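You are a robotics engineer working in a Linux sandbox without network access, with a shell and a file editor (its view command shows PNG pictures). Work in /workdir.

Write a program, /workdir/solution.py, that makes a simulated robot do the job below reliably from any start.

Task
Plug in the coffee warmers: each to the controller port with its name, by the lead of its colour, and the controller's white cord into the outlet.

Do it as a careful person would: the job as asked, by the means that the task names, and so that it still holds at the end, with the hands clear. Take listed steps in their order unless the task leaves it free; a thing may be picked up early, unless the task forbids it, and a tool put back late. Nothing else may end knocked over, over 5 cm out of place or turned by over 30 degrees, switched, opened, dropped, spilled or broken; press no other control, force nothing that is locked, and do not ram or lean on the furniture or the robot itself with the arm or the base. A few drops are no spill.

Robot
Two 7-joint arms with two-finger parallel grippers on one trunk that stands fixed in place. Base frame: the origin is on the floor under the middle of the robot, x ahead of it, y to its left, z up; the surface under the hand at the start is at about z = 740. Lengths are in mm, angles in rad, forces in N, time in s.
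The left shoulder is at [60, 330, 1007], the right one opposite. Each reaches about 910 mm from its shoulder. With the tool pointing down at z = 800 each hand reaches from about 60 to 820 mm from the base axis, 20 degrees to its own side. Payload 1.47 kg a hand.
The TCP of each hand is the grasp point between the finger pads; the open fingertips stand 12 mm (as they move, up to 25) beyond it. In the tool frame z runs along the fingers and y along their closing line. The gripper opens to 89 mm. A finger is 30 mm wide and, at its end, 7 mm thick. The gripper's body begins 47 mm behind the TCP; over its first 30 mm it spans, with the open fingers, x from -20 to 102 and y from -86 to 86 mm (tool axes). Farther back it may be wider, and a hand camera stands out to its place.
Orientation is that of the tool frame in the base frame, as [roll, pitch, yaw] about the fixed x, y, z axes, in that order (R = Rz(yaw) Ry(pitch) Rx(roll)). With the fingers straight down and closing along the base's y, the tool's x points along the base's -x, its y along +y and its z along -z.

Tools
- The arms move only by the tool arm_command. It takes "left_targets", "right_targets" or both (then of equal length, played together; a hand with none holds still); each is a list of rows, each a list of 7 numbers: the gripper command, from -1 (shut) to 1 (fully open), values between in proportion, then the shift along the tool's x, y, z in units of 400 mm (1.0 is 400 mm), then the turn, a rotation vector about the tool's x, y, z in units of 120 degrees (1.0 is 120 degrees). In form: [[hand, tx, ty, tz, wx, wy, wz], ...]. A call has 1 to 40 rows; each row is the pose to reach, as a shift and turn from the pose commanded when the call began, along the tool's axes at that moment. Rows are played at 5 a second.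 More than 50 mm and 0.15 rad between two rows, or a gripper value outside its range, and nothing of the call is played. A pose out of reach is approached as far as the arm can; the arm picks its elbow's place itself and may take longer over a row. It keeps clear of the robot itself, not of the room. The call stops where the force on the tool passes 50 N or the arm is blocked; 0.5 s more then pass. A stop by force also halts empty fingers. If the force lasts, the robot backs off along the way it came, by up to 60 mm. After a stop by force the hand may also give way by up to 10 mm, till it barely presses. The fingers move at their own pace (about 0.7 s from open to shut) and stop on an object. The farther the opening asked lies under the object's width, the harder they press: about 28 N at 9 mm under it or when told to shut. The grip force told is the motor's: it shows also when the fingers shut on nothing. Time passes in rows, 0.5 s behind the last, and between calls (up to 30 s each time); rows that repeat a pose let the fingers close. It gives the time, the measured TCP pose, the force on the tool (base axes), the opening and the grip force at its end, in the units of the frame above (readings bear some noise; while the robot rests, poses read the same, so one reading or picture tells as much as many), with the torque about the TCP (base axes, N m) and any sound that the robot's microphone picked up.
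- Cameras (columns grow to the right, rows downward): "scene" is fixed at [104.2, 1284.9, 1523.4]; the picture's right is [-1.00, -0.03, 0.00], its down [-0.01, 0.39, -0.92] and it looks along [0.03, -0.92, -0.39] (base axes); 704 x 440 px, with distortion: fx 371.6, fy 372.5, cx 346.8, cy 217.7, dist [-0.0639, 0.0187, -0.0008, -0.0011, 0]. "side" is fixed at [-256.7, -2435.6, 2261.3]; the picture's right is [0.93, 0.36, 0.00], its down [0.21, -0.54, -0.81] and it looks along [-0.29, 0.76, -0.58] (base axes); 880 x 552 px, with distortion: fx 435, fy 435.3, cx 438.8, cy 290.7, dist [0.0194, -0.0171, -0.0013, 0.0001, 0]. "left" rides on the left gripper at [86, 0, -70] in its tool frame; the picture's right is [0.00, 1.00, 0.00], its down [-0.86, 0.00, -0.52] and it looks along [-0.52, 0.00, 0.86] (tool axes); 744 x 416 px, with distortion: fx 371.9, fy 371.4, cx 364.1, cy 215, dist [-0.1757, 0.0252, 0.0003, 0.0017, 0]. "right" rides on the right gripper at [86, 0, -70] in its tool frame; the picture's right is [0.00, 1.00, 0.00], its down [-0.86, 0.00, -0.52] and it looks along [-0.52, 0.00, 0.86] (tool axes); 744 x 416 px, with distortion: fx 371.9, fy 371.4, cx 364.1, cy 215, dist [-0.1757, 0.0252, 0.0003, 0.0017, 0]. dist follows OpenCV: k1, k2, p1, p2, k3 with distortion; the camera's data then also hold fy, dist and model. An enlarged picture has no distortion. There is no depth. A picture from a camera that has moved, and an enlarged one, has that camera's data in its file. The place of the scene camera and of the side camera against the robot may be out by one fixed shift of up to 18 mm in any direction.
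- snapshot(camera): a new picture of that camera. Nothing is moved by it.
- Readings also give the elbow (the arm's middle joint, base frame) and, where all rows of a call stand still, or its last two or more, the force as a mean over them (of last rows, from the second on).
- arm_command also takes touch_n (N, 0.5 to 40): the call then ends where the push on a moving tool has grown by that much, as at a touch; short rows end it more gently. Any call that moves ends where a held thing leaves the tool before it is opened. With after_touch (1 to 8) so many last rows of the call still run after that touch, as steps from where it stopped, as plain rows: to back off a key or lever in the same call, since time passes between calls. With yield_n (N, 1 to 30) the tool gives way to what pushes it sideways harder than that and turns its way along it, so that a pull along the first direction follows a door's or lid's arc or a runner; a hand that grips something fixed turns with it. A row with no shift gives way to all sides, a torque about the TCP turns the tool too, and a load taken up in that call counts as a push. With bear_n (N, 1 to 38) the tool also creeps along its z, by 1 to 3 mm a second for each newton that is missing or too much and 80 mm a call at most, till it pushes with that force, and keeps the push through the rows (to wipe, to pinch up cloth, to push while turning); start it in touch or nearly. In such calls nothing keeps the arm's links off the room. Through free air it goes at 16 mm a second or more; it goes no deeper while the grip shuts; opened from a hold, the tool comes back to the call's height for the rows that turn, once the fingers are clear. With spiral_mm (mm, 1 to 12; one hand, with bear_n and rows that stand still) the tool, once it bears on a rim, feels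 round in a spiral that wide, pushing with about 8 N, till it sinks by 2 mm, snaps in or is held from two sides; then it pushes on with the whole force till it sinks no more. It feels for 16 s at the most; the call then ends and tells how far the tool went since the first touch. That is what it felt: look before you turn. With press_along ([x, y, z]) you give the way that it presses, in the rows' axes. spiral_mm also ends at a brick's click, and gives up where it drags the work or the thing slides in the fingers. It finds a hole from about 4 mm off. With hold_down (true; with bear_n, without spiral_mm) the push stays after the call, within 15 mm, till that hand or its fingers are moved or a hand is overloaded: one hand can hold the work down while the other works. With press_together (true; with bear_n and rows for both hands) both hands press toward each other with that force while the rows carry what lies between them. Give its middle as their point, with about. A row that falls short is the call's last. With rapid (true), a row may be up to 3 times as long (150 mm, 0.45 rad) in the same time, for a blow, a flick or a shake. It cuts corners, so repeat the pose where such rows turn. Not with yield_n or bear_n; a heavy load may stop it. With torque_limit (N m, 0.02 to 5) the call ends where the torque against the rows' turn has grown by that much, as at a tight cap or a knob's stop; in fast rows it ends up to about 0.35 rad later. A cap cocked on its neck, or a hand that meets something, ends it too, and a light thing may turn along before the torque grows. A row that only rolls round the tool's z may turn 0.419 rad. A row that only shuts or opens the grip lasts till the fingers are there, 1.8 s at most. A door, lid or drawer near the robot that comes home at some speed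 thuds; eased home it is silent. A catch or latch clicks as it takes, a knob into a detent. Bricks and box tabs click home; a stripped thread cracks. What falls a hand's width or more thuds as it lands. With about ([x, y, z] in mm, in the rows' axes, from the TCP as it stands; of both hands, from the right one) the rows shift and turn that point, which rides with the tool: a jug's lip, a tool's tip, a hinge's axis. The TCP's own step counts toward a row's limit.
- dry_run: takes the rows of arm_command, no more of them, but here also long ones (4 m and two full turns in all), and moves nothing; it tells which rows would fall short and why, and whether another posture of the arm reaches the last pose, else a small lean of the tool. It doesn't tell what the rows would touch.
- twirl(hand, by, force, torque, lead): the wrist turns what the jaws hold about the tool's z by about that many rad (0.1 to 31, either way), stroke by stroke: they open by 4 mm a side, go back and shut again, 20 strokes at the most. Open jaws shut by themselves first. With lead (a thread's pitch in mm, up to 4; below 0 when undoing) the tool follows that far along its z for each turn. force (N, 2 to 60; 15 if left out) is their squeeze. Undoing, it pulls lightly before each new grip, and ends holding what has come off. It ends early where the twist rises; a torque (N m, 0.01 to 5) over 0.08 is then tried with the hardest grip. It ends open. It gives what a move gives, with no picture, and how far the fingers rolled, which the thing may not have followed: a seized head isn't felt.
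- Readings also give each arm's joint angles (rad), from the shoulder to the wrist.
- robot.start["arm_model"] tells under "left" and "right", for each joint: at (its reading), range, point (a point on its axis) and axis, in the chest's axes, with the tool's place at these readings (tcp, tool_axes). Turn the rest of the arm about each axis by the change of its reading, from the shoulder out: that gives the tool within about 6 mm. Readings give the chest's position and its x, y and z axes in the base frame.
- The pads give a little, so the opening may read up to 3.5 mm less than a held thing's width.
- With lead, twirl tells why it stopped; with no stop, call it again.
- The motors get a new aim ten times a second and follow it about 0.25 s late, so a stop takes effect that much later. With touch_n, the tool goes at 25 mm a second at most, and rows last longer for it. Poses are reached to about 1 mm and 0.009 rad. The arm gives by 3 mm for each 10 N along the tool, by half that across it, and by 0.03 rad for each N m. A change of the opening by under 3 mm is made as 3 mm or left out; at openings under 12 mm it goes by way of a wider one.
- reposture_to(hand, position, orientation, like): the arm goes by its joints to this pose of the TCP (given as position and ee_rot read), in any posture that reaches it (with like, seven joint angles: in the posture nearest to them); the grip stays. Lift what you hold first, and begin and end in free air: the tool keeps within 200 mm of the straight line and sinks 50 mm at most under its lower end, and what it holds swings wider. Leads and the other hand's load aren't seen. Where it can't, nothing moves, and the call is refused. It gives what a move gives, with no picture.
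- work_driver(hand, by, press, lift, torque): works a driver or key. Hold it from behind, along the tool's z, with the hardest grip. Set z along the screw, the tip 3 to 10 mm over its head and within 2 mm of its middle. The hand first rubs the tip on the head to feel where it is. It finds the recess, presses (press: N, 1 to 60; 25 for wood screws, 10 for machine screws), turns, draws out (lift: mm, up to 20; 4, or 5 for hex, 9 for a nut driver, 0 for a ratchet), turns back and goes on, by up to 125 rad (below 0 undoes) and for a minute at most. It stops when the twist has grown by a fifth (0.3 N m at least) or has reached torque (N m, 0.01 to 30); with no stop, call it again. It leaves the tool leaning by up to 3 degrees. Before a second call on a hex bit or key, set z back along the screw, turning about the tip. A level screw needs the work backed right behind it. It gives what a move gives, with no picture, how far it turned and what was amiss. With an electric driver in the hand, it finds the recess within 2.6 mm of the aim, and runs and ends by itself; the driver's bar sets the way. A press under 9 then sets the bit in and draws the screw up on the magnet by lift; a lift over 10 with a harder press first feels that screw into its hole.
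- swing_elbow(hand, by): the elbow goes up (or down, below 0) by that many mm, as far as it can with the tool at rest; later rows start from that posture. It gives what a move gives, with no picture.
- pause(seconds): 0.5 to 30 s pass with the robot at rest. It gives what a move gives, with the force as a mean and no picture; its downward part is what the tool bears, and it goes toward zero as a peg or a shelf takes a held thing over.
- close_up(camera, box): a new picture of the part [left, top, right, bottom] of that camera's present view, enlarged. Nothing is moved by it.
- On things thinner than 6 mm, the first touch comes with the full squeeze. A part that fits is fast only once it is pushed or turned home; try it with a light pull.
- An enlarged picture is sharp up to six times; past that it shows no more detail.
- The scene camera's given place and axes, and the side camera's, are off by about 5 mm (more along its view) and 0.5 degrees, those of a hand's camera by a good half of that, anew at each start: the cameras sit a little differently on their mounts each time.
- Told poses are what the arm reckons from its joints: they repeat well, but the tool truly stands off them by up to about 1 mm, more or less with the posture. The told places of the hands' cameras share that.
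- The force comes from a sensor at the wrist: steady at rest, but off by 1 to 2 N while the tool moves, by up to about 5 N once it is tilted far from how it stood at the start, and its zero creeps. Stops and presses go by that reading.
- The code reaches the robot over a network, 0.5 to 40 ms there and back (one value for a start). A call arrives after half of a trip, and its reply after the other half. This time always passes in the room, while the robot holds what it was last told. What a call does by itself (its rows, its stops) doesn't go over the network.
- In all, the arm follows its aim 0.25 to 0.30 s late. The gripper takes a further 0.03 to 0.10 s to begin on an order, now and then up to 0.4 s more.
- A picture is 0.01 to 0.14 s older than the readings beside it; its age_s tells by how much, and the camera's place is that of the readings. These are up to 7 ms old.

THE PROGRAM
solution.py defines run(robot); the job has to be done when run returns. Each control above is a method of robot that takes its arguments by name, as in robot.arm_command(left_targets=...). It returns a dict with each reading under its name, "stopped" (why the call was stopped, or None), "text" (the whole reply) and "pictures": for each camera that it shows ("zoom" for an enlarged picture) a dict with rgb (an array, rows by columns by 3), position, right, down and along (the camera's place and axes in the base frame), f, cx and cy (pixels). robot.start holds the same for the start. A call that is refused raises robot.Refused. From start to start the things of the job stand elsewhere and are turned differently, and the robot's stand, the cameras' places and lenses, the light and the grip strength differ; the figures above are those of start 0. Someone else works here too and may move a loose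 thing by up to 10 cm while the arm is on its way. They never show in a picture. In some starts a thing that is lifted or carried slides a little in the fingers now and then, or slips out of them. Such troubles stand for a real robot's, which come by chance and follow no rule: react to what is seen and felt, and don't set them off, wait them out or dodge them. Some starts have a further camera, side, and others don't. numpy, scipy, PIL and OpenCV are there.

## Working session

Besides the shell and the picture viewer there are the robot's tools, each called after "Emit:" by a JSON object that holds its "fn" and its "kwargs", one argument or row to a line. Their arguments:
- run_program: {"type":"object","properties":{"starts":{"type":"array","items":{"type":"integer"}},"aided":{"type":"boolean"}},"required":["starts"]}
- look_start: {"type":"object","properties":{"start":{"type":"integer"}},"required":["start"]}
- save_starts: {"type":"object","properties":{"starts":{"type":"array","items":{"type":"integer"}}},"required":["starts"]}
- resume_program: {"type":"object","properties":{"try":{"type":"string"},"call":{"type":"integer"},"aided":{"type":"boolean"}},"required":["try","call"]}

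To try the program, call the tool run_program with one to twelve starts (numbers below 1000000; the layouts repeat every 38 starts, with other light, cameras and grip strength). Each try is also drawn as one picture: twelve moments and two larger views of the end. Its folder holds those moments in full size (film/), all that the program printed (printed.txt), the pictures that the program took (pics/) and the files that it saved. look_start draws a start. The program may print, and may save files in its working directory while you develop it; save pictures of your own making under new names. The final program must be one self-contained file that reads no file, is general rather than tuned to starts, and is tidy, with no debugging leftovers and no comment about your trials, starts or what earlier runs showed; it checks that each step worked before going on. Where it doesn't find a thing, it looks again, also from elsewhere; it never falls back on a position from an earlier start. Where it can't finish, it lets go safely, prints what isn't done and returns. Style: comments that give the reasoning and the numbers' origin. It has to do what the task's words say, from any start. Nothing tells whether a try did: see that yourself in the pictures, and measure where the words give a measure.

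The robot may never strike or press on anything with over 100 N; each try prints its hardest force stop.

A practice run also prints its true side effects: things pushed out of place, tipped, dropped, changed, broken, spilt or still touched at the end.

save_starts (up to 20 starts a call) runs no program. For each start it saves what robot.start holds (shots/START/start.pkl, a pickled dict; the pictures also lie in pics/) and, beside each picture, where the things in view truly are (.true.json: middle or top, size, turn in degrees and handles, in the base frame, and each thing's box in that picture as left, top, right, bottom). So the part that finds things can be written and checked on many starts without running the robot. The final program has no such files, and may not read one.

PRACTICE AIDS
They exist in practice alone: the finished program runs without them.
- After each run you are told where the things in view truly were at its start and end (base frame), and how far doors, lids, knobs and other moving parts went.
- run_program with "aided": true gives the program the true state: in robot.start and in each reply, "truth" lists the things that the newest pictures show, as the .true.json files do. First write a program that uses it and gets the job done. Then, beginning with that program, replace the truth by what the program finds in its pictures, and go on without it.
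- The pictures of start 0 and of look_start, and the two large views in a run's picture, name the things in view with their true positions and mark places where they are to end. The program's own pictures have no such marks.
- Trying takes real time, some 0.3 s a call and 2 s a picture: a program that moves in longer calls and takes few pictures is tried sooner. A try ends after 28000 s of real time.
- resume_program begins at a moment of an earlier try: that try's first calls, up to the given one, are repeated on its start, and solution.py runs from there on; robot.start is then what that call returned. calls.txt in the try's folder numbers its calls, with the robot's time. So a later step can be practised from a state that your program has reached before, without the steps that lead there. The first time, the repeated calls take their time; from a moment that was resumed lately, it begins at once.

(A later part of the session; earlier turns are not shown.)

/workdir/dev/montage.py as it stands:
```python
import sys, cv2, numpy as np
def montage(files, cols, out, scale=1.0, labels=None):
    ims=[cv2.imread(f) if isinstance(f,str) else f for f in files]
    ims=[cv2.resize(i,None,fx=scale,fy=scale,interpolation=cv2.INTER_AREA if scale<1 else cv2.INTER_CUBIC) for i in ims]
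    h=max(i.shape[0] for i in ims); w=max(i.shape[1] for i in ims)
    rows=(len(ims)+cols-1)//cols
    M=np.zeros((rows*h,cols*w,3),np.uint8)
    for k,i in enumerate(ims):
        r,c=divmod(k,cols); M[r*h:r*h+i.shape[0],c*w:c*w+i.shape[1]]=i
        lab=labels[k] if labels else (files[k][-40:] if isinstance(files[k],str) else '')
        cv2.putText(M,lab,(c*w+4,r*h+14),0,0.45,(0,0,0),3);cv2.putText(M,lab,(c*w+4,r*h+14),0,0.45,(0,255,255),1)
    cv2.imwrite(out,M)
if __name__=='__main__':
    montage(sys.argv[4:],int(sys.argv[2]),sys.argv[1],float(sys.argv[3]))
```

View /workdir/view/a.png

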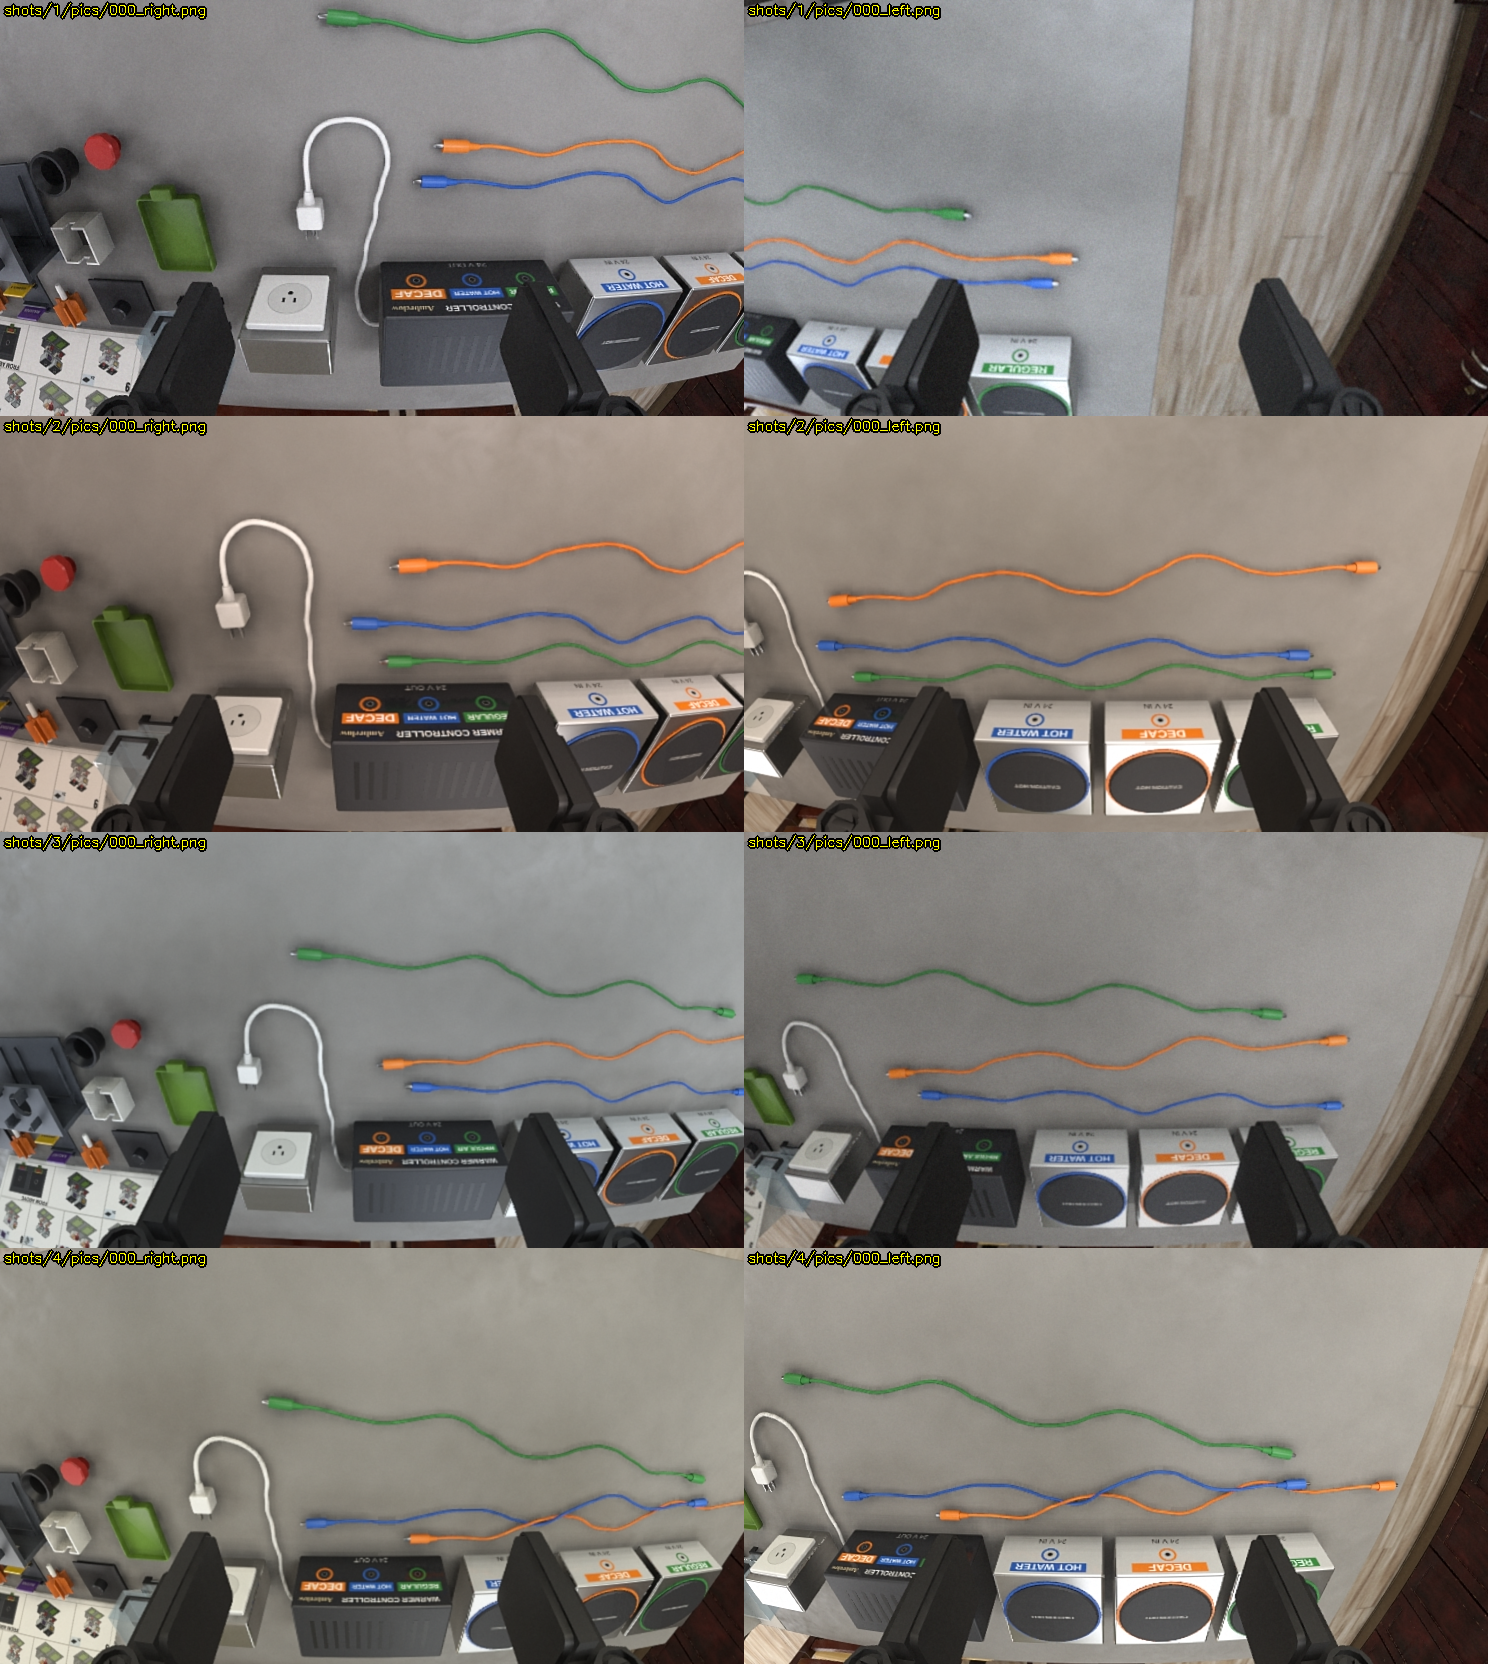

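View /workdir/view/b.png

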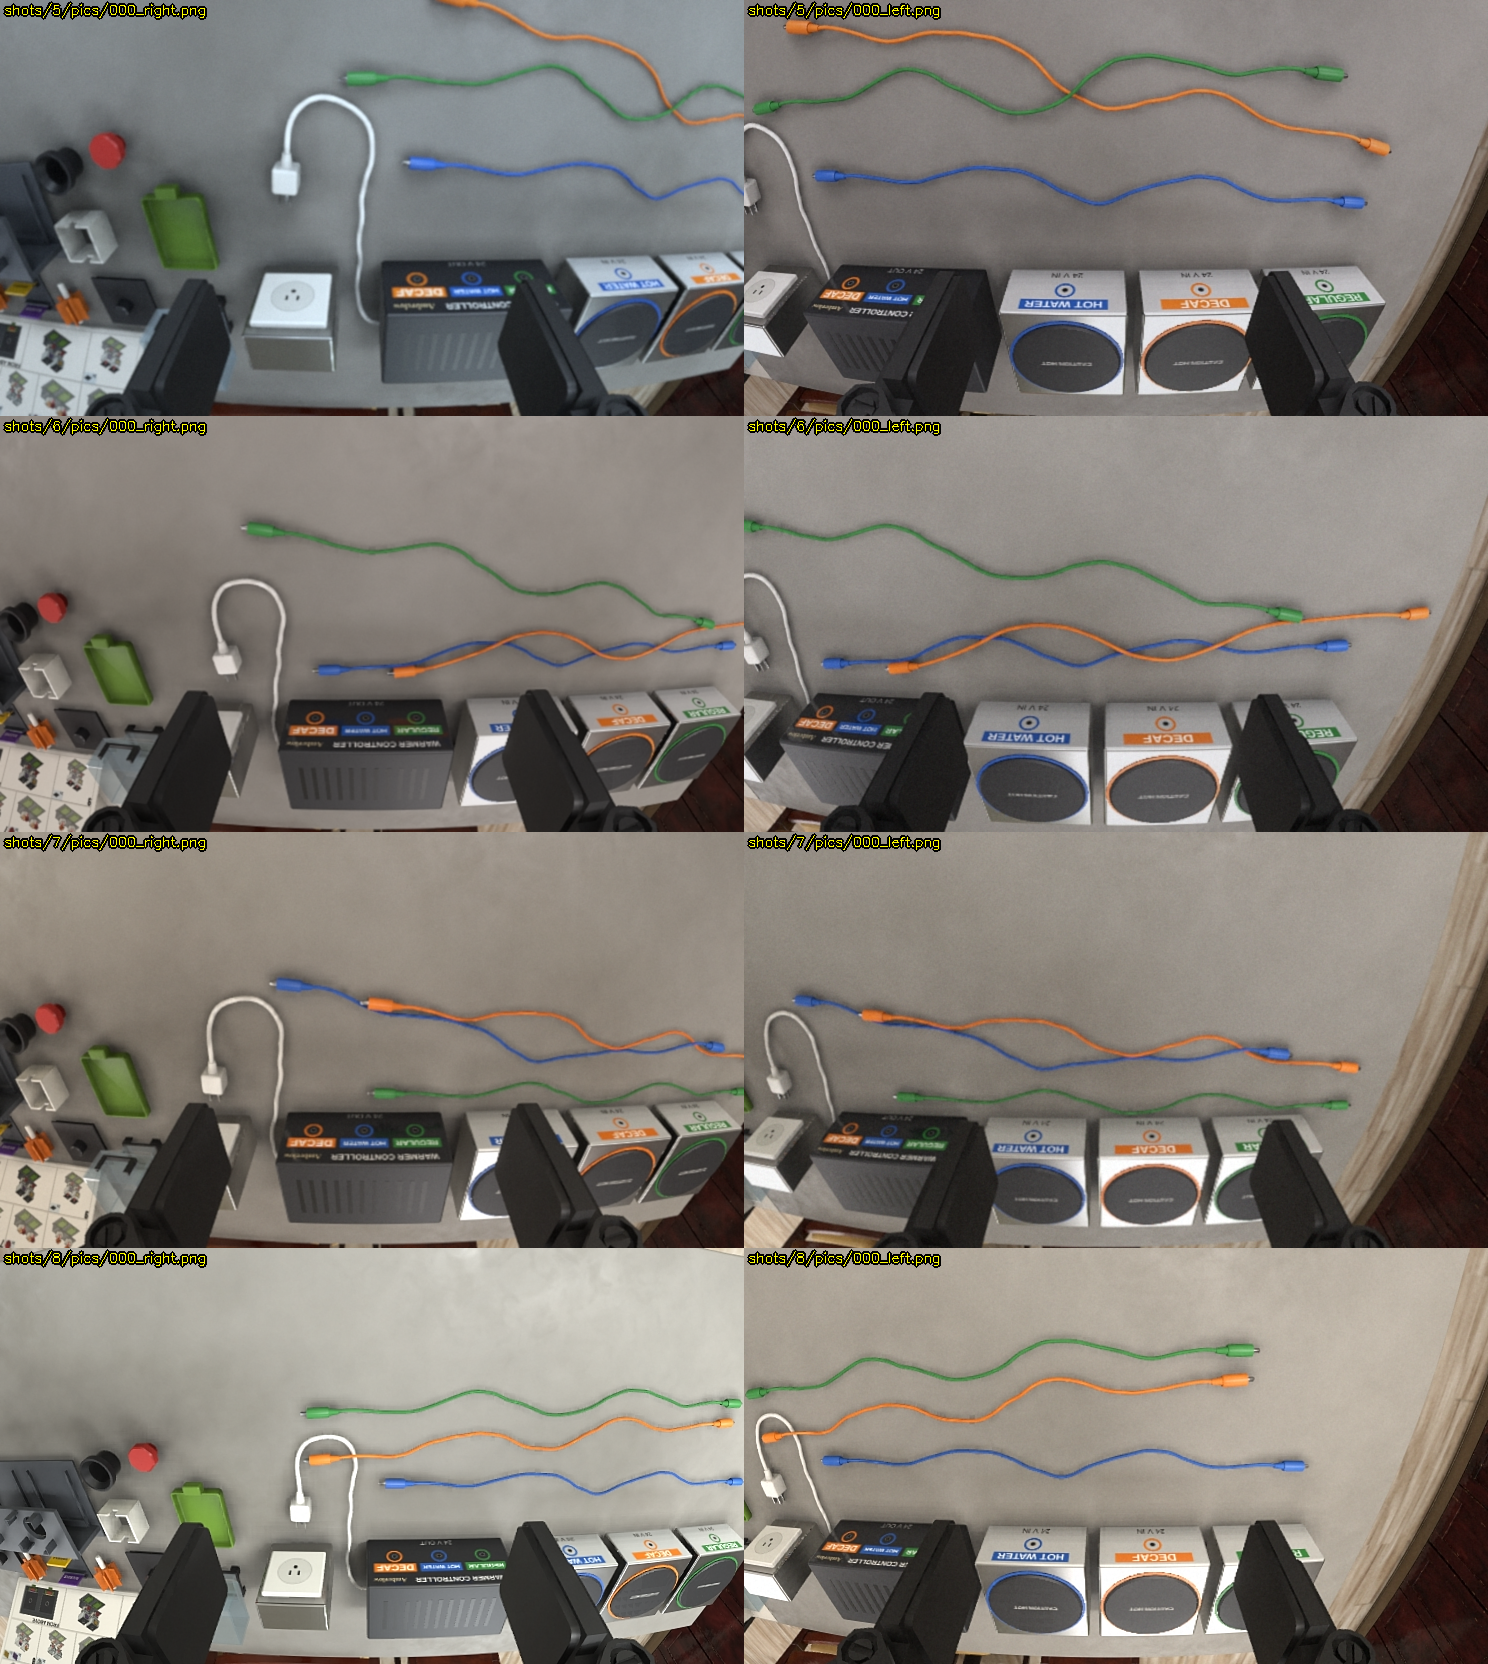

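View /workdir/view/c.png

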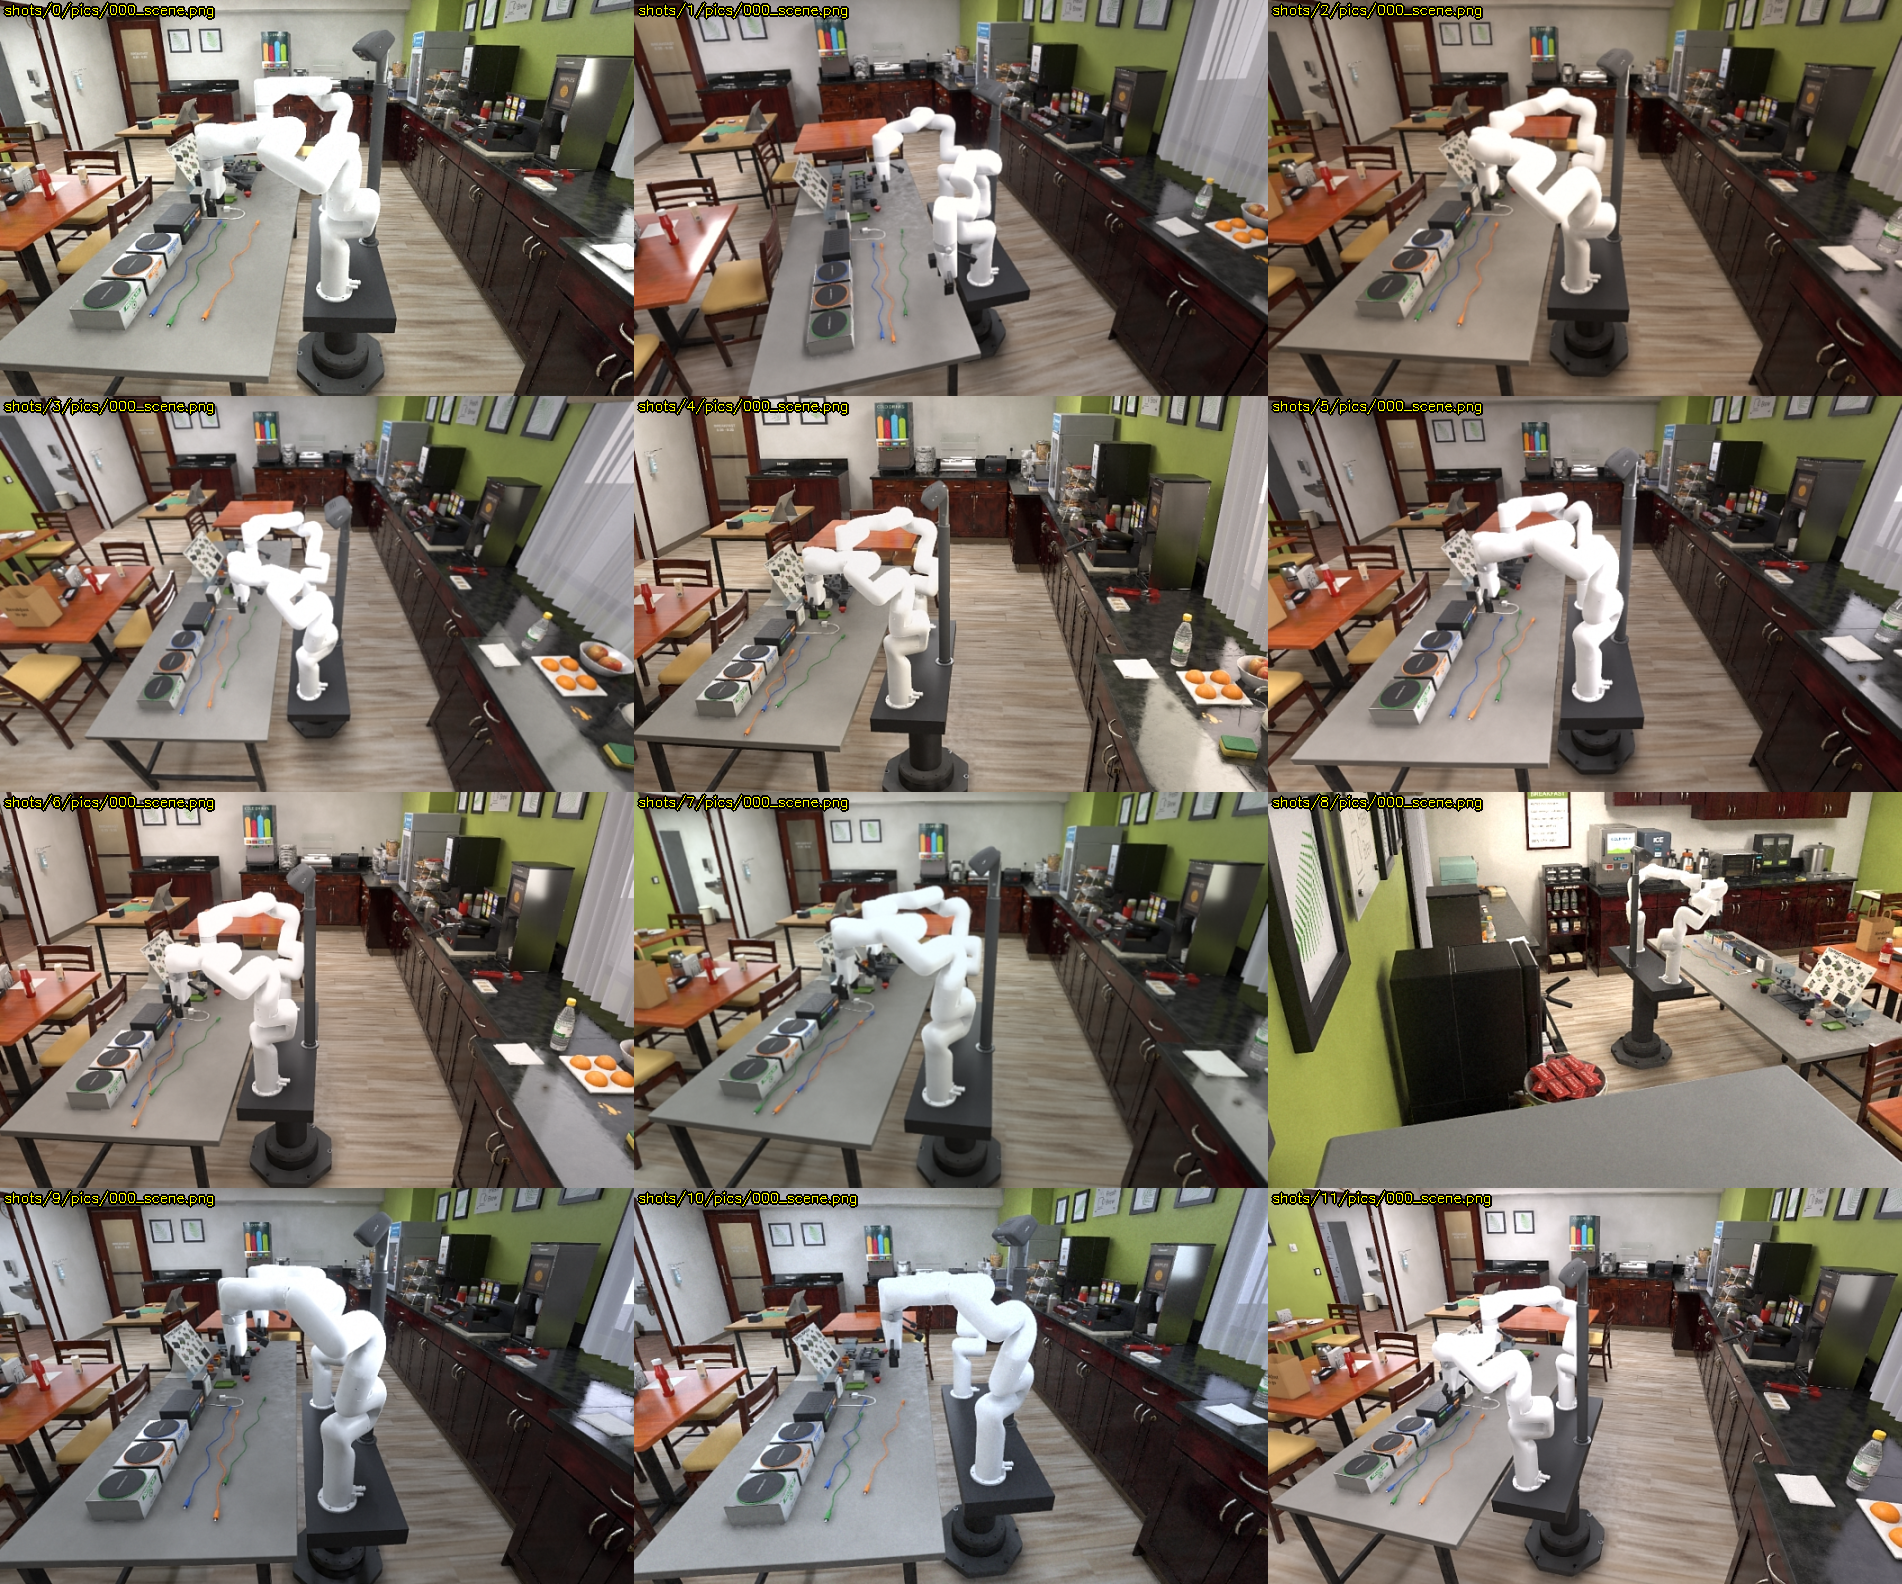

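```bash
cd /workdir; cat > dev/base.py <<'E'
import pickle, time
import numpy as np, cv2
from scipy.spatial.transform import Rotation as Rot
DOWN = np.diag([-1.0, 1.0, -1.0])
def ori(yaw=0., tilt=0., roll=0.):
    return Rot.from_euler('ZYX', [yaw, -tilt, roll], degrees=True).as_matrix() @ DOWN
class Arm:
    def __init__(s, robot, side):
        s.robot, s.side = robot, side
        s.read(robot.start); s.p, s.R = s.mp.copy(), s.mR.copy(); s.g = s.w/89*2-1 if s.w>80 else -1
    def read(s, r):
        s.r = r; k = s.side
        s.mp = np.array(r[k+'_position']); s.mR = Rot.from_euler('xyz', r[k+'_ee_rot']).as_matrix()
        s.F = np.array(r[k+'_ft_force']); s.w = r[k+'_grip_width']; s.q = r[k+'_joint angles']
    def rows(s, p, R, g, step=40, hold=0):
        d = s.R.T @ (np.array(p, float)-s.p); w = Rot.from_matrix(s.R.T @ R).as_rotvec()
        n = int(max(1, np.ceil(np.linalg.norm(d)/step), np.ceil(np.linalg.norm(w)/0.13)))
        rows = [[g, *(d*i/n/400), *(w*i/n/np.radians(120))] for i in range(1, n+1)]
        return [[float(x) for x in r] for r in rows + [rows[-1]]*hold]
    def go(s, p=None, R=None, mm=None, step=40, hold=1, **kw):
        p = s.p if p is None else np.array(p, float); R = s.R if R is None else R
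        if mm is not None: s.g = float(np.clip(mm/89*2-1, -1, 1))
        r = s.robot.arm_command(**{s.side+'_targets': s.rows(p, R, s.g, step, hold)}, **kw)
        s.read(r)
        if r['stopped'] or kw: s.p, s.R = s.mp.copy(), s.mR.copy()
        else: s.p, s.R = p, R
        print(s.side, 'go', np.round(p,1), '->', s.mp, 'rot err %.2f'%np.degrees(np.linalg.norm(Rot.from_matrix(s.mR.T@R).as_rotvec())), 'F', s.F, 'w', s.w, 'q', s.q, r['stopped'], 't', r['time_s'])
        return r
REC = []
def keep(name, r, arm=None):
    REC.append((name, r)); pickle.dump(REC, open('rec.pkl', 'wb'))
E
cat dev/base.py > solution.py; cat >> solution.py <<'E'
def run(robot):
    L, R = Arm(robot,'left'), Arm(robot,'right')
    print([m for m in dir(robot) if not m.startswith('_')])
    r = R.go([600,-270,880], ori(0,25)); print(r['text']); print(r.keys(), r['pictures'].keys())
    r = robot.snapshot(camera='right'); keep('outlet', r); print(r['text']); print(r.keys())
    r = robot.close_up(camera='right', box=[250,150,500,400]); keep('outlet_z', r); print(r['text']); print({k:(v if k!='rgb' else v.shape) for k,v in r['pictures']['zoom'].items()})
    R.go([600,-60,880], ori(0,25)); keep('ctl', robot.snapshot(camera='right'))
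    R.go([600,-290,830], ori(0,0)); keep('mains', robot.snapshot(camera='right'))
    R.go([590,-290,830], ori(90,0)); keep('mains90', robot.snapshot(camera='right'))
    R.go([419,-175,830], ori(0,0)); keep('plug0', robot.snapshot(camera='right'))
    R.go([419,-175,830], ori(-90,0)); keep('plug-90', robot.snapshot(camera='right'))
    R.go(mm=30,hold=4); keep('plug-90c', robot.snapshot(camera='right'))
    R.go([400,-300,1000], ori(0,0))
    L.go([600,170,880], ori(0,25)); keep('w1', robot.snapshot(camera='left'))
    L.go([600,400,880], ori(0,25)); keep('w2', robot.snapshot(camera='left'))
    L.go([600,400,880], ori(0,0)); keep('w3', robot.snapshot(camera='left'))
    L.go([473,490,830], ori(90,0)); keep('lp', robot.snapshot(camera='left'))
E
```

```text
(no output)
```

Emit:
{"fn": "run_program", "kwargs": {
  "starts": [0],
  "aided": true
}}

```text
start 0: the program ran to its end; ended at 32 s after 24 calls; force stops 0; side effects: none; picture: runs/002_start0/film.png
truly, at the start (base frame, mm): green lead middle [573.0, 193.0, 743.0]; green plug middle [573.0, 507.0, 746.0], turned -6.0 degrees; green plug middle [573.0, -121.0, 746.0], turned -172.0 degrees; orange lead middle [445.0, 160.0, 743.0]; orange plug middle [473.0, 474.0, 746.0], turned -20.0 degrees; orange plug middle [419.0, -155.0, 746.0], turned 177.0 degrees; blue lead middle [626.0, 155.0, 743.0]; blue plug middle [647.0, 466.0, 746.0], turned -12.0 degrees; blue plug middle [607.0, -156.0, 746.0], turned 180.0 degrees; white mains cord middle [625.0, -221.0, 746.0]; white mains plug middle [608.0, -289.0, 754.0], turned -86.0 degrees
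truly, at the end (base frame, mm): green lead middle [573.0, 193.0, 743.0]; green plug middle [573.0, 507.0, 746.0], turned -6.0 degrees; green plug middle [573.0, -121.0, 746.0], turned -172.0 degrees; orange lead middle [445.0, 160.0, 743.0]; orange plug middle [473.0, 474.0, 746.0], turned -20.0 degrees; orange plug middle [419.0, -155.0, 746.0], turned 177.0 degrees; blue lead middle [626.0, 155.0, 743.0]; blue plug middle [647.0, 466.0, 746.0], turned -12.0 degrees; blue plug middle [607.0, -156.0, 746.0], turned 180.0 degrees; white mains cord middle [625.0, -221.0, 746.0]; white mains plug middle [608.0, -289.0, 754.0], turned -86.0 degrees; red knob middle [535.0, -485.0, 754.0], turned -90.0 degrees; catch pan middle [647.0, -425.0, 751.0], turned -90.0 degrees
ition', 'left_ee_rot', 'left_ft_force', 'left_wrist_torque', 'left_grip_width', 'left_finger_force', 'left_joint angles', 'left_elbow', 'right_position', 'right_ee_rot', 'right_ft_force', 'right_wrist_torque', 'right_grip_width', 'right_finger_force', 'right_joint angles', 'right_elbow', "right joints allow a turn about the tool's z of", 'chest position', 'chest axes', 'truth', 'pictures']) dict_keys([])
taken
dict_keys(['stopped', 'text', 'taken', 'truth', 'pictures'])
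1.57 times; it has an f, cx and cy of its own
{'position': array([ 491.1, -271. ,  907.4]), 'right': array([-0.0025,  1.    ,  0.0022]), 'down': array([ 5.556e-01, -4.000e-04,  8.315e-01]), 'along': array([ 0.8315,  0.0034, -0.5556]), 'f': 582.1, 'cx': 353.4, 'cy': 104.8, 'age_s': 0.026, 'rgb': (417, 744, 3)}
right go [600. -60. 880.] -> [599.1 -60.  879.3] rot err 0.15 F [ 0.2 -0.3 -0.2] w 88.8 q [0.97, 0.372, -0.492, 2.032, -0.12, 0.403, -2.501] None t 4.9
right go [ 600. -290.  830.] -> [ 599.9 -290.6  830.3] rot err 0.31 F [0.  0.2 0.1] w 88.8 q [0.052, 0.401, 0.021, 1.927, -0.007, 0.81, -3.068] None t 6.9
right go [ 590. -290.  830.] -> [ 592.6 -287.9  830.1] rot err 45.79 F [ 0.1 -0.1 -0.1] w 88.8 q [-0.969, 1.682, 1.826, 1.843, -1.616, 1.848, -3.06] None t 9.8
right go [ 419. -175.  830.] -> [556.2 -85.6 828.8] rot err 45.99 F [-0.1 -0.1 -0.2] w 88.8 q [-0.541, 1.663, 1.815, 1.765, -1.621, 1.833, -1.134] None t 13.2
right go [ 419. -175.  830.] -> [556.3 -86.4 829.2] rot err 45.71 F [-0.1  0.1  0.1] w 88.8 q [-0.539, 1.691, 1.836, 1.765, -1.641, 1.855, 0.426] None t 17.4
right go [ 419. -175.  830.] -> [556.2 -86.3 829.1] rot err 45.71 F [-0.1  0.1  0. ] w 30.0 q [-0.539, 1.691, 1.836, 1.765, -1.641, 1.855, 0.426] None t 19.6
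right go [ 400. -300. 1000.] -> [ 452.9 -158.8  999.5] rot err 45.93 F [ 0.1 -0.2  0. ] w 30.0 q [-0.698, 1.574, 2.22, 1.986, -1.285, 2.159, -0.967] None t 23.0
left go [600. 170. 880.] -> [599.5 170.2 880.2] rot err 0.21 F [-0.1  0.1  0. ] w 88.8 q [2.468, -0.394, -2.131, 2.149, -0.972, 0.525, -2.114] None t 24.9
left go [600. 400. 880.] -> [600.2 399.3 879.2] rot err 0.21 F [-0.1 -0.4 -0.1] w 88.8 q [1.82, -0.412, -1.981, 2.255, -0.787, 0.372, -2.728] None t 27.0
left go [600. 400. 880.] -> [599.8 399.7 879. ] rot err 0.34 F [0.1 0.3 0.1] w 88.8 q [2.089, -0.632, -2.037, 1.829, -0.632, 1.091, -2.855] None t 28.6
left go [473. 490. 830.] -> [473.1 489.7 829.8] rot err 0.09 F [0.3 0.1 0.2] w 88.8 q [1.843, -0.213, -2.208, 2.32, -0.262, 0.71, -1.747] None t 32.0
```

```bash
cd /workdir; ls -R runs/002_start0 | head -60; head -c 3000 runs/002_start0/printed.txt; head -8 runs/002_start0/calls.txt | cut -c1-300
```

```text
runs/002_start0:
calls.txt
film
film.png
pics
printed.txt
rec.pkl
solution.py

runs/002_start0/film:
00_0s.png
01_7s.png
02_7s.png
03_13s.png
04_13s.png
05_20s.png
06_20s.png
07_25s.png
08_25s.png
09_32s.png
10_32s.png
11_32s.png

runs/002_start0/pics:
000_left.json
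000_left.png
000_right.json
000_right.png
000_scene.json
000_scene.png
000_side.json
000_side.png
002_right.json
002_right.png
003_zoom.json
003_zoom.png
005_right.json
005_right.png
008_right.json
008_right.png
010_right.json
010_right.png
013_right.json
013_right.png
015_right.json
015_right.png
018_right.json
018_right.png
022_left.json
022_left.png
024_left.json
024_left.png
026_left.json
026_left.png
029_left.json
029_left.png
['Refused', 'start']
right go [ 600. -270.  880.] -> [ 599.5 -270.4  879.9] rot err 0.11 F [ 0.3 -0.3  0.1] w 88.8 q [0.614, 0.164, -0.49, 2.316, 0.066, 0.248, -3.056] None t 2.9
time_s: 2.9
left_position: [467.4, 259.4, 1025.9]
left_ee_rot: [-3.141, 0.002, -3.141]
left_ft_force: [0.0, -0.1, 0.1]
left_wrist_torque: [0.01, 0.0, 0.0]
left_grip_width: 88.8
left_finger_force: 0.0
left_joint angles: [1.482, -0.559, -1.061, 2.079, -0.49, 1.382, -2.548]
left_elbow: [94.0, 466.9, 1269.2]
right_position: [599.5, -270.4, 879.9]
right_ee_rot: [3.141, 0.436, -3.14]
right_ft_force: [0.3, -0.3, 0.1]
right_wrist_torque: [0.04, 0.04, 0.04]
right_grip_width: 88.8
right_finger_force: 0.0
right_joint angles: [0.614, 0.164, -0.49, 2.316, 0.066, 0.248, -3.056]
right_elbow: [151.1, -296.0, 1288.1]
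right joints allow a turn about the tool's z of: [6.283, 0.0]
chest position: [0.1, -0.0, 1007.0]
chest axes: [[1.0, 0.0, -0.0001], [0.0, 1.0, 0.0], [0.0001, 0.0, 1.0]]
dict_keys(['stopped', 'text', 'time_s', 'left_position', 'left_ee_rot', 'left_ft_force', 'left_wrist_torque', 'left_grip_width', 'left_finger_force', 'left_joint angles', 'left_elbow', 'right_position', 'right_ee_rot', 'right_ft_force', 'right_wrist_torque', 'right_grip_width', 'right_finger_force', 'right_joint angles', 'right_elbow', "right joints allow a turn about the tool's z of", 'chest position', 'chest axes', 'truth', 'pictures']) dict_keys([])
taken
dict_keys(['stopped', 'text', 'taken', 'truth', 'pictures'])
1.57 times; it has an f, cx and cy of its own
{'position': array([ 491.1, -271. ,  907.4]), 'right': array([-0.0025,  1.    ,  0.0022]), 'down': array([ 5.556e-01, -4.000e-04,  8.315e-01]), 'along': array([ 0.8315,  0.0034, -0.5556]), 'f': 582.1, 'cx': 353.4, 'cy': 104.8, 'age_s': 0.026, 'rgb': (417, 744, 3)}
right go [600. -60. 880.] -> [599.1 -60.  879.3] rot err 0.15 F [ 0.2 -0.3 -0.2] w 88.8 q [0.97, 0.372, -0.492, 2.032, -0.12, 0.403, -2.501] None t 4.9
right go [ 600. -290.  830.] -> [ 599.9 -290.6  830.3] rot err 0.31 F [0.  0.2 0.1] w 88.8 q [0.052, 0.401, 0.021, 1.927, -0.007, 0.81, -3.068] None t 6.9
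right go [ 590. -290.  830.] -> [ 592.6 -287.9  830.1] rot err 45.79 F [ 0.1 -0.1 -0.1] w 88.8 q [-0.969, 1.682, 1.826, 1.843, -1.616, 1.848, -3.06] None t 9.8
right go [ 419. -175.  830.] -> [556.2 -85.6 828.8] rot err 45.99 F [-0.1 -0.1 -0.2] w 88.8 q [-0.541, 1.663, 1.815, 1.765, -1.621, 1.833, -1.134] None t 13.2
right go [ 419. -175.  830.] -> [556.3 -86.4 829.2] rot err 45.71 F [-0.1  0.1  0.1] w 88.8 q [-0.539, 1.691, 1.836, 1.765, -1.641, 1.855, 0.426] None t 17.4
right go [ 419. -175.  830.] -> [556.2 -86.3 829.1] rot err 45.71 F [-0.1  0.1  0. ] w 30.0 q [-0.539, 1.691, 1.836, 1.765, -1.641, 1.855, 0.426] None t 19.6
right go [ 400. -300. 1000.] -> [ 452.9 -158.8  999.5] rot err 45.93 F [ 0.1 -0.2  0. ] w 30.0 q [-0.698, 1.574, 2.22, 1.986, -1.285, 2.159, -0.967] None t 23.0
left go [600. 170. 880.] -> [599.5 170.2 880.2] rot err 0.21 F [-0.1  0.1  0. ] w 88.8 q [2.468, -0.394, -1 2.9 s arm_command
2 2.9 s snapshot
3 3.0 s close_up
4 4.9 s arm_command
5 4.9 s snapshot
6 6.9 s arm_command
7 6.9 s snapshot
8 9.8 s arm_command
```

```bash
cd /workdir; P=runs/002_start0/pics; python3 dev/montage.py view/a.png 2 1 $P/003_zoom.png $P/005_right.png $P/008_right.png $P/010_right.png $P/022_left.png $P/024_left.png $P/026_left.png $P/029_left.png
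```

```text
(no output)
```

View /workdir/view/a.png

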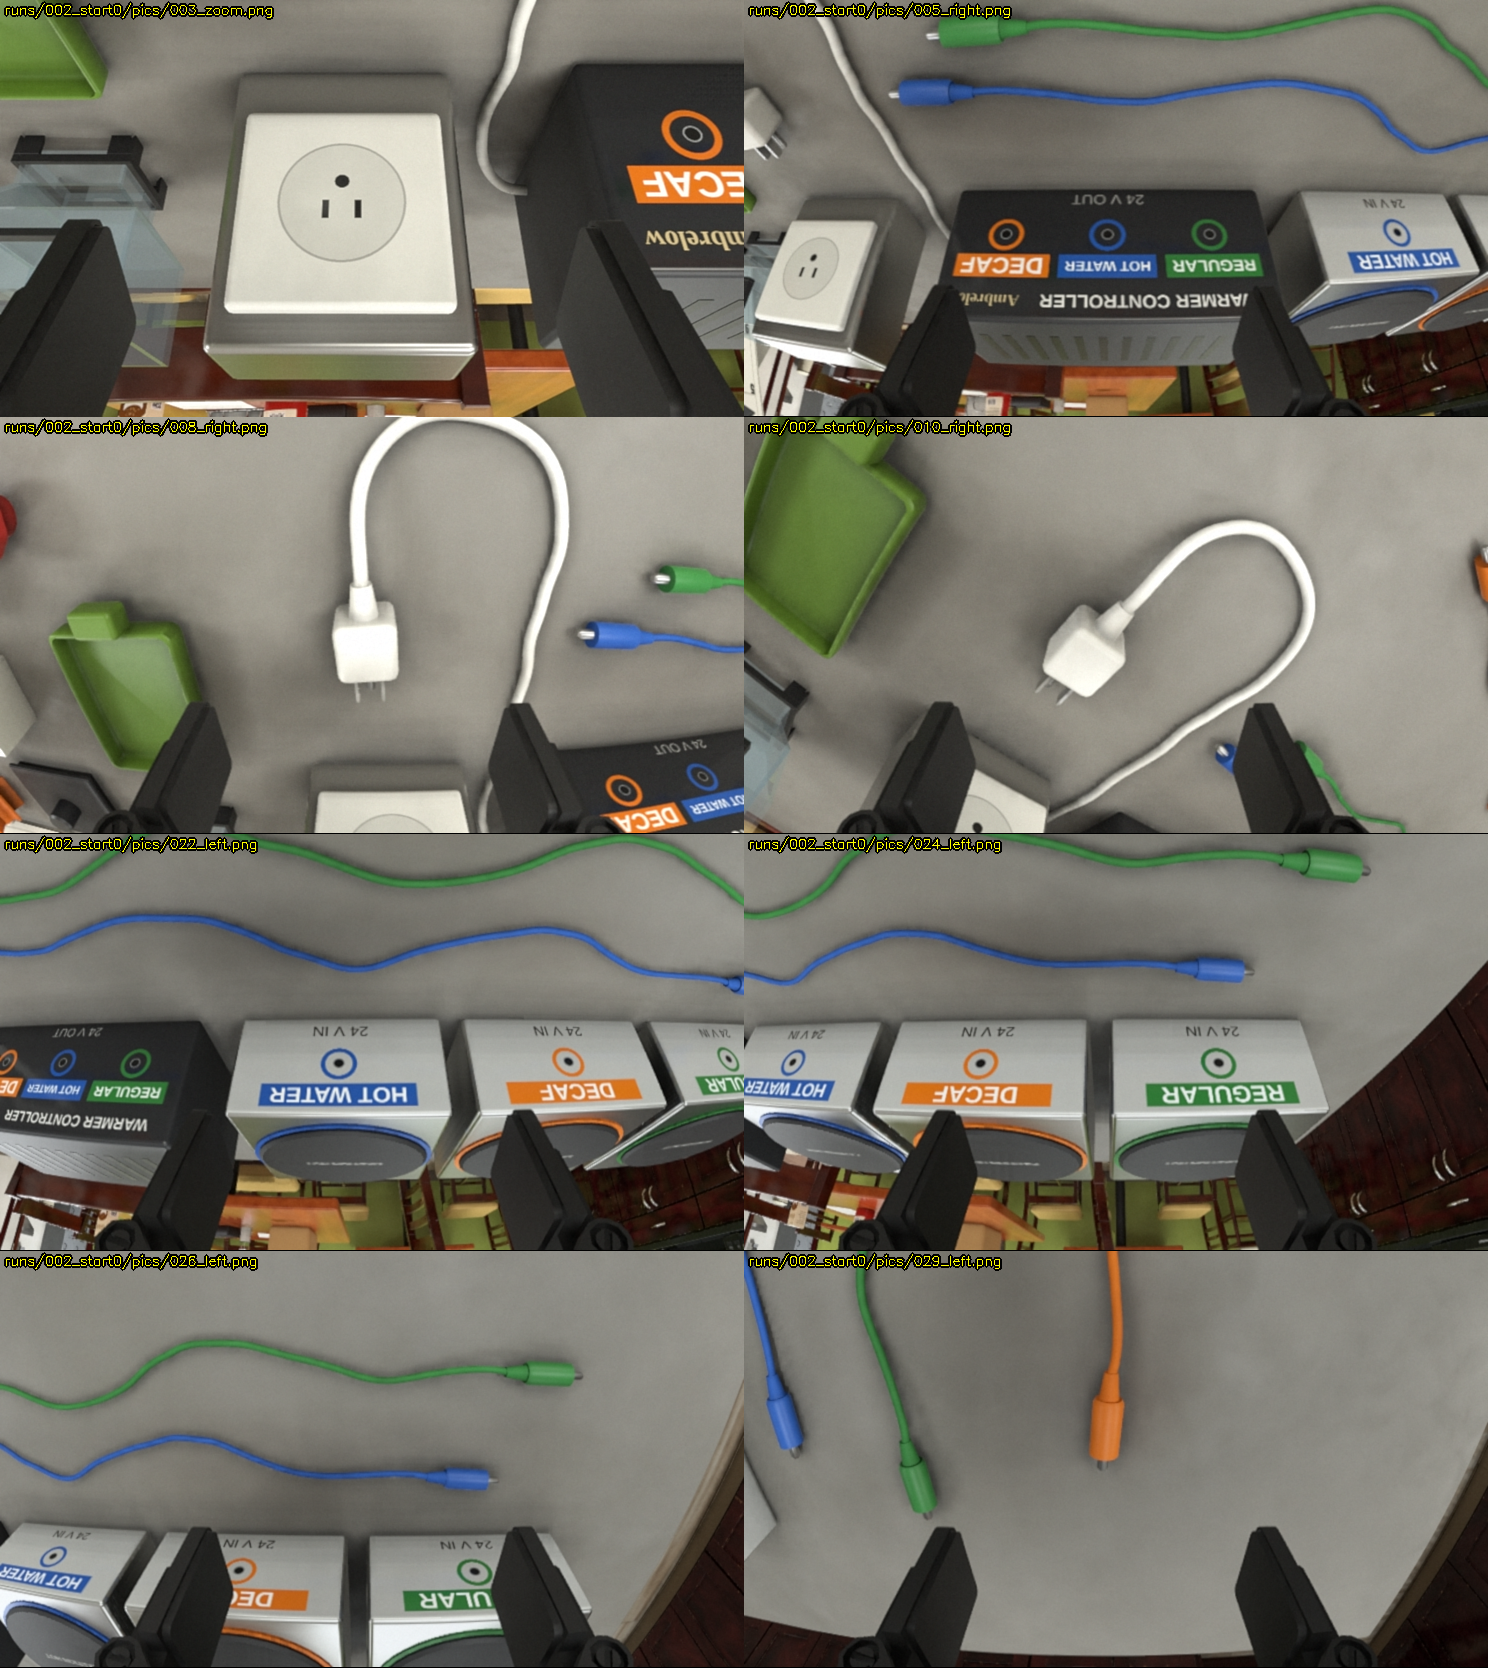

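```bash
cd /workdir; cat > dev/geo.py <<'E'
import numpy as np, cv2, json, pickle
class Cam:
    def __init__(s,p):
        s.rgb=p.get('rgb'); s.c=np.array(p['position'],float)
        M=np.array([p['right'],p['down'],p['along']],float); u,_,v=np.linalg.svd(M); s.M=u@v
        s.K=np.array([[p['f'],0,p['cx']],[0,p.get('fy',p['f']),p['cy']],[0,0,1.]]); s.d=np.array(p.get('dist',[0]*5),float)
    def proj(s,P):
        P=np.asarray(P,float); X=(P.reshape(-1,3)-s.c)@s.M.T
        return cv2.projectPoints(X,np.zeros(3),np.zeros(3),s.K,s.d)[0].reshape(P.shape[:-1]+(2,))
    def ray(s,uv):
        uv=np.asarray(uv,float)
        n=cv2.undistortPointsIter(uv.reshape(-1,1,2),s.K,s.d,None,None,(3,50,1e-8)).reshape(-1,2)
        r=np.c_[n,np.ones(len(n))]@s.M; r/=np.linalg.norm(r,axis=1)[:,None]
        return r.reshape(uv.shape[:-1]+(3,))
    def hit(s,uv,axis,val):
        r=s.ray(uv); return s.c+r*((val-s.c[axis])/r[...,axis])[...,None]
def tri(obs):
    A=np.zeros((3,3));b=np.zeros(3)
    for c,uv in obs:
        r=c.ray(uv);P=np.eye(3)-np.outer(r,r);A+=P;b+=P@c.c
    X=np.linalg.solve(A,b); return X,[np.round(c.proj(X)-uv,1) for c,uv in obs]
def load(f):
    p=json.load(open(f.replace('.png','.json'))); p['rgb']=cv2.imread(f)[...,::-1].copy(); return Cam(p)
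def rect(cam,o,u,v,nu,nv,res):
    U,V=np.meshgrid(np.arange(nu)*res,np.arange(nv)*res)
    P=np.array(o)+U[...,None]*np.array(u)+V[...,None]*np.array(v)
    m=cam.proj(P).astype(np.float32); return cv2.remap(cam.rgb,m[...,0],m[...,1],cv2.INTER_CUBIC)
E
cat > dev/m1.py <<'E'
import sys; sys.path.insert(0,'dev')
from geo import *
np.set_printoptions(precision=1,suppress=True)
P='runs/002_start0/pics/'
z,c,a,b,w1,w2,w3,lp=[load(P+n+'.png') for n in '003_zoom 005_right 008_right 010_right 022_left 024_left 026_left 029_left'.split()]
print('decaf port',tri([(z,(692,134)),(c,(1006-744,233)),(a,(624,790-417))]))
print('blue port',tri([(c,(1107-744,234)),(a,(702,776-417))]))
print('ground',tri([(z,(342,181)),(c,(813-744,258))]))
print('hot',tri([(w1,(338,1063-834)),(w2,(793-744,1062-834)),(w3,(53,1556-1251))]))
print('dec',tri([(w1,(568,1061-834)),(w2,(980-744,1063-834)),(w3,(239,1570-1251))]))
print('reg',tri([(w1,(728,1058-834)),(w2,(1218-744,1063-834)),(w3,(472,1571-1251))]))
print('green port', c.hit((1209-744,234),0,722))
print('ctl top', tri([(z,(742,263)),(c,(1015-744,317))]), c.hit((1100-744,319),0,722), c.hit((1100-744,190),0,722))
print('warmer top', w1.hit((338,1116-834),0,722), w1.hit((338,1019-834),0,722),w1.hit((226,1116-834),0,722),w1.hit((450,1116-834),0,722))
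for uv in [(325,208),(358,208),(342,181),(278,203),(406,203),(342,144),(342,262),(246,114),(440,114),(225,310),(457,310),(205,347),(478,347)]: print(uv,z.hit(uv,0,714))
for uv in [(1103-744,1469-1251),(1104-744,1459-1251),(1108-744,1401-1251),(1112-744,1372-1251),(1090-744,1430-1251),(1123-744,1430-1251)]: print(uv,lp.hit(uv,2,746.5))
for uv in [(336,683-417),(398,683-417),(332,630-417),(398,630-417)]: print(uv,a.hit(uv,2,768))
for uv in [(358,701-417),(384,700-417),(362,586-417)]: print(uv,a.hit(uv,2,757))
E
python3 dev/m1.py
```

```text
decaf port (array([ 701.3, -128. ,  781.2]), [array([-1.2, -1.2]), array([0.1, 0.6]), array([0.7, 0.1])])
blue port (array([700.6, -60.6, 781.5]), [array([-0. , -0.3]), array([0.1, 0.3])])
ground (array([ 702.9, -274.8,  802.7]), [array([-0., -0.]), array([-0.,  0.])])
hot (array([700.7, 153.3, 777.3]), [array([ 0.2, -0.6]), array([ 0. , -0.3]), array([-0.3,  0.8])])
dec (array([700.8, 313.4, 777.1]), [array([ 0.3, -0.5]), array([ 0.6, -0.6]), array([-0.9,  1. ])])
reg (array([700.7, 472.5, 777.2]), [array([0.4, 0.1]), array([-0.7, -1.4]), array([0.5, 1.3])])
green port [722.   14.  769.2]
ctl top (array([ 714.7, -118.2,  833.3]), [array([0.3, 1.8]), array([ 0. , -1.1])]) [722.  -65.1 832.2] [722.  -66.1 728.9]
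warmer top [722.  152.8 806.5] [722. 150. 724.] [722.   75.5 807.4] [722.  228.2 807.2]
(325, 208) [ 714.  -281.9  809.6]
(358, 208) [ 714.  -268.3  809.6]
(342, 181) [ 714.  -275.   797.3]
(278, 203) [ 714.  -301.4  807.3]
(406, 203) [ 714.  -248.4  807.4]
(342, 144) [ 714.  -275.2  779.2]
(342, 262) [ 714.  -274.7  832.2]
(246, 114) [ 714.  -319.   763.5]
(440, 114) [ 714.  -230.6  763.5]
(225, 310) [ 714.  -318.1  850.4]
(457, 310) [ 714.  -231.7  850.5]
(205, 347) [ 714.  -323.8  863.3]
(478, 347) [ 714.  -225.4  863.5]
(359, 218) [475.3 497.7 746.5]
(360, 208) [474.8 492.1 746.5]
(364, 150) [472.9 462.8 746.5]
(368, 121) [471.3 449.7 746.5]
(346, 179) [481.1 476.8 746.5]
(379, 179) [466.1 476.8 746.5]
(336, 266) [ 621.2 -303.4  768. ]
(398, 266) [ 621.2 -275.   768. ]
(332, 213) [ 592.8 -304.   768. ]
(398, 213) [ 592.8 -276.5  768. ]
(358, 284) [ 642.  -293.6  757. ]
(384, 283) [ 641.4 -280.2  757. ]
(362, 169) [ 577.7 -291.5  757. ]
```

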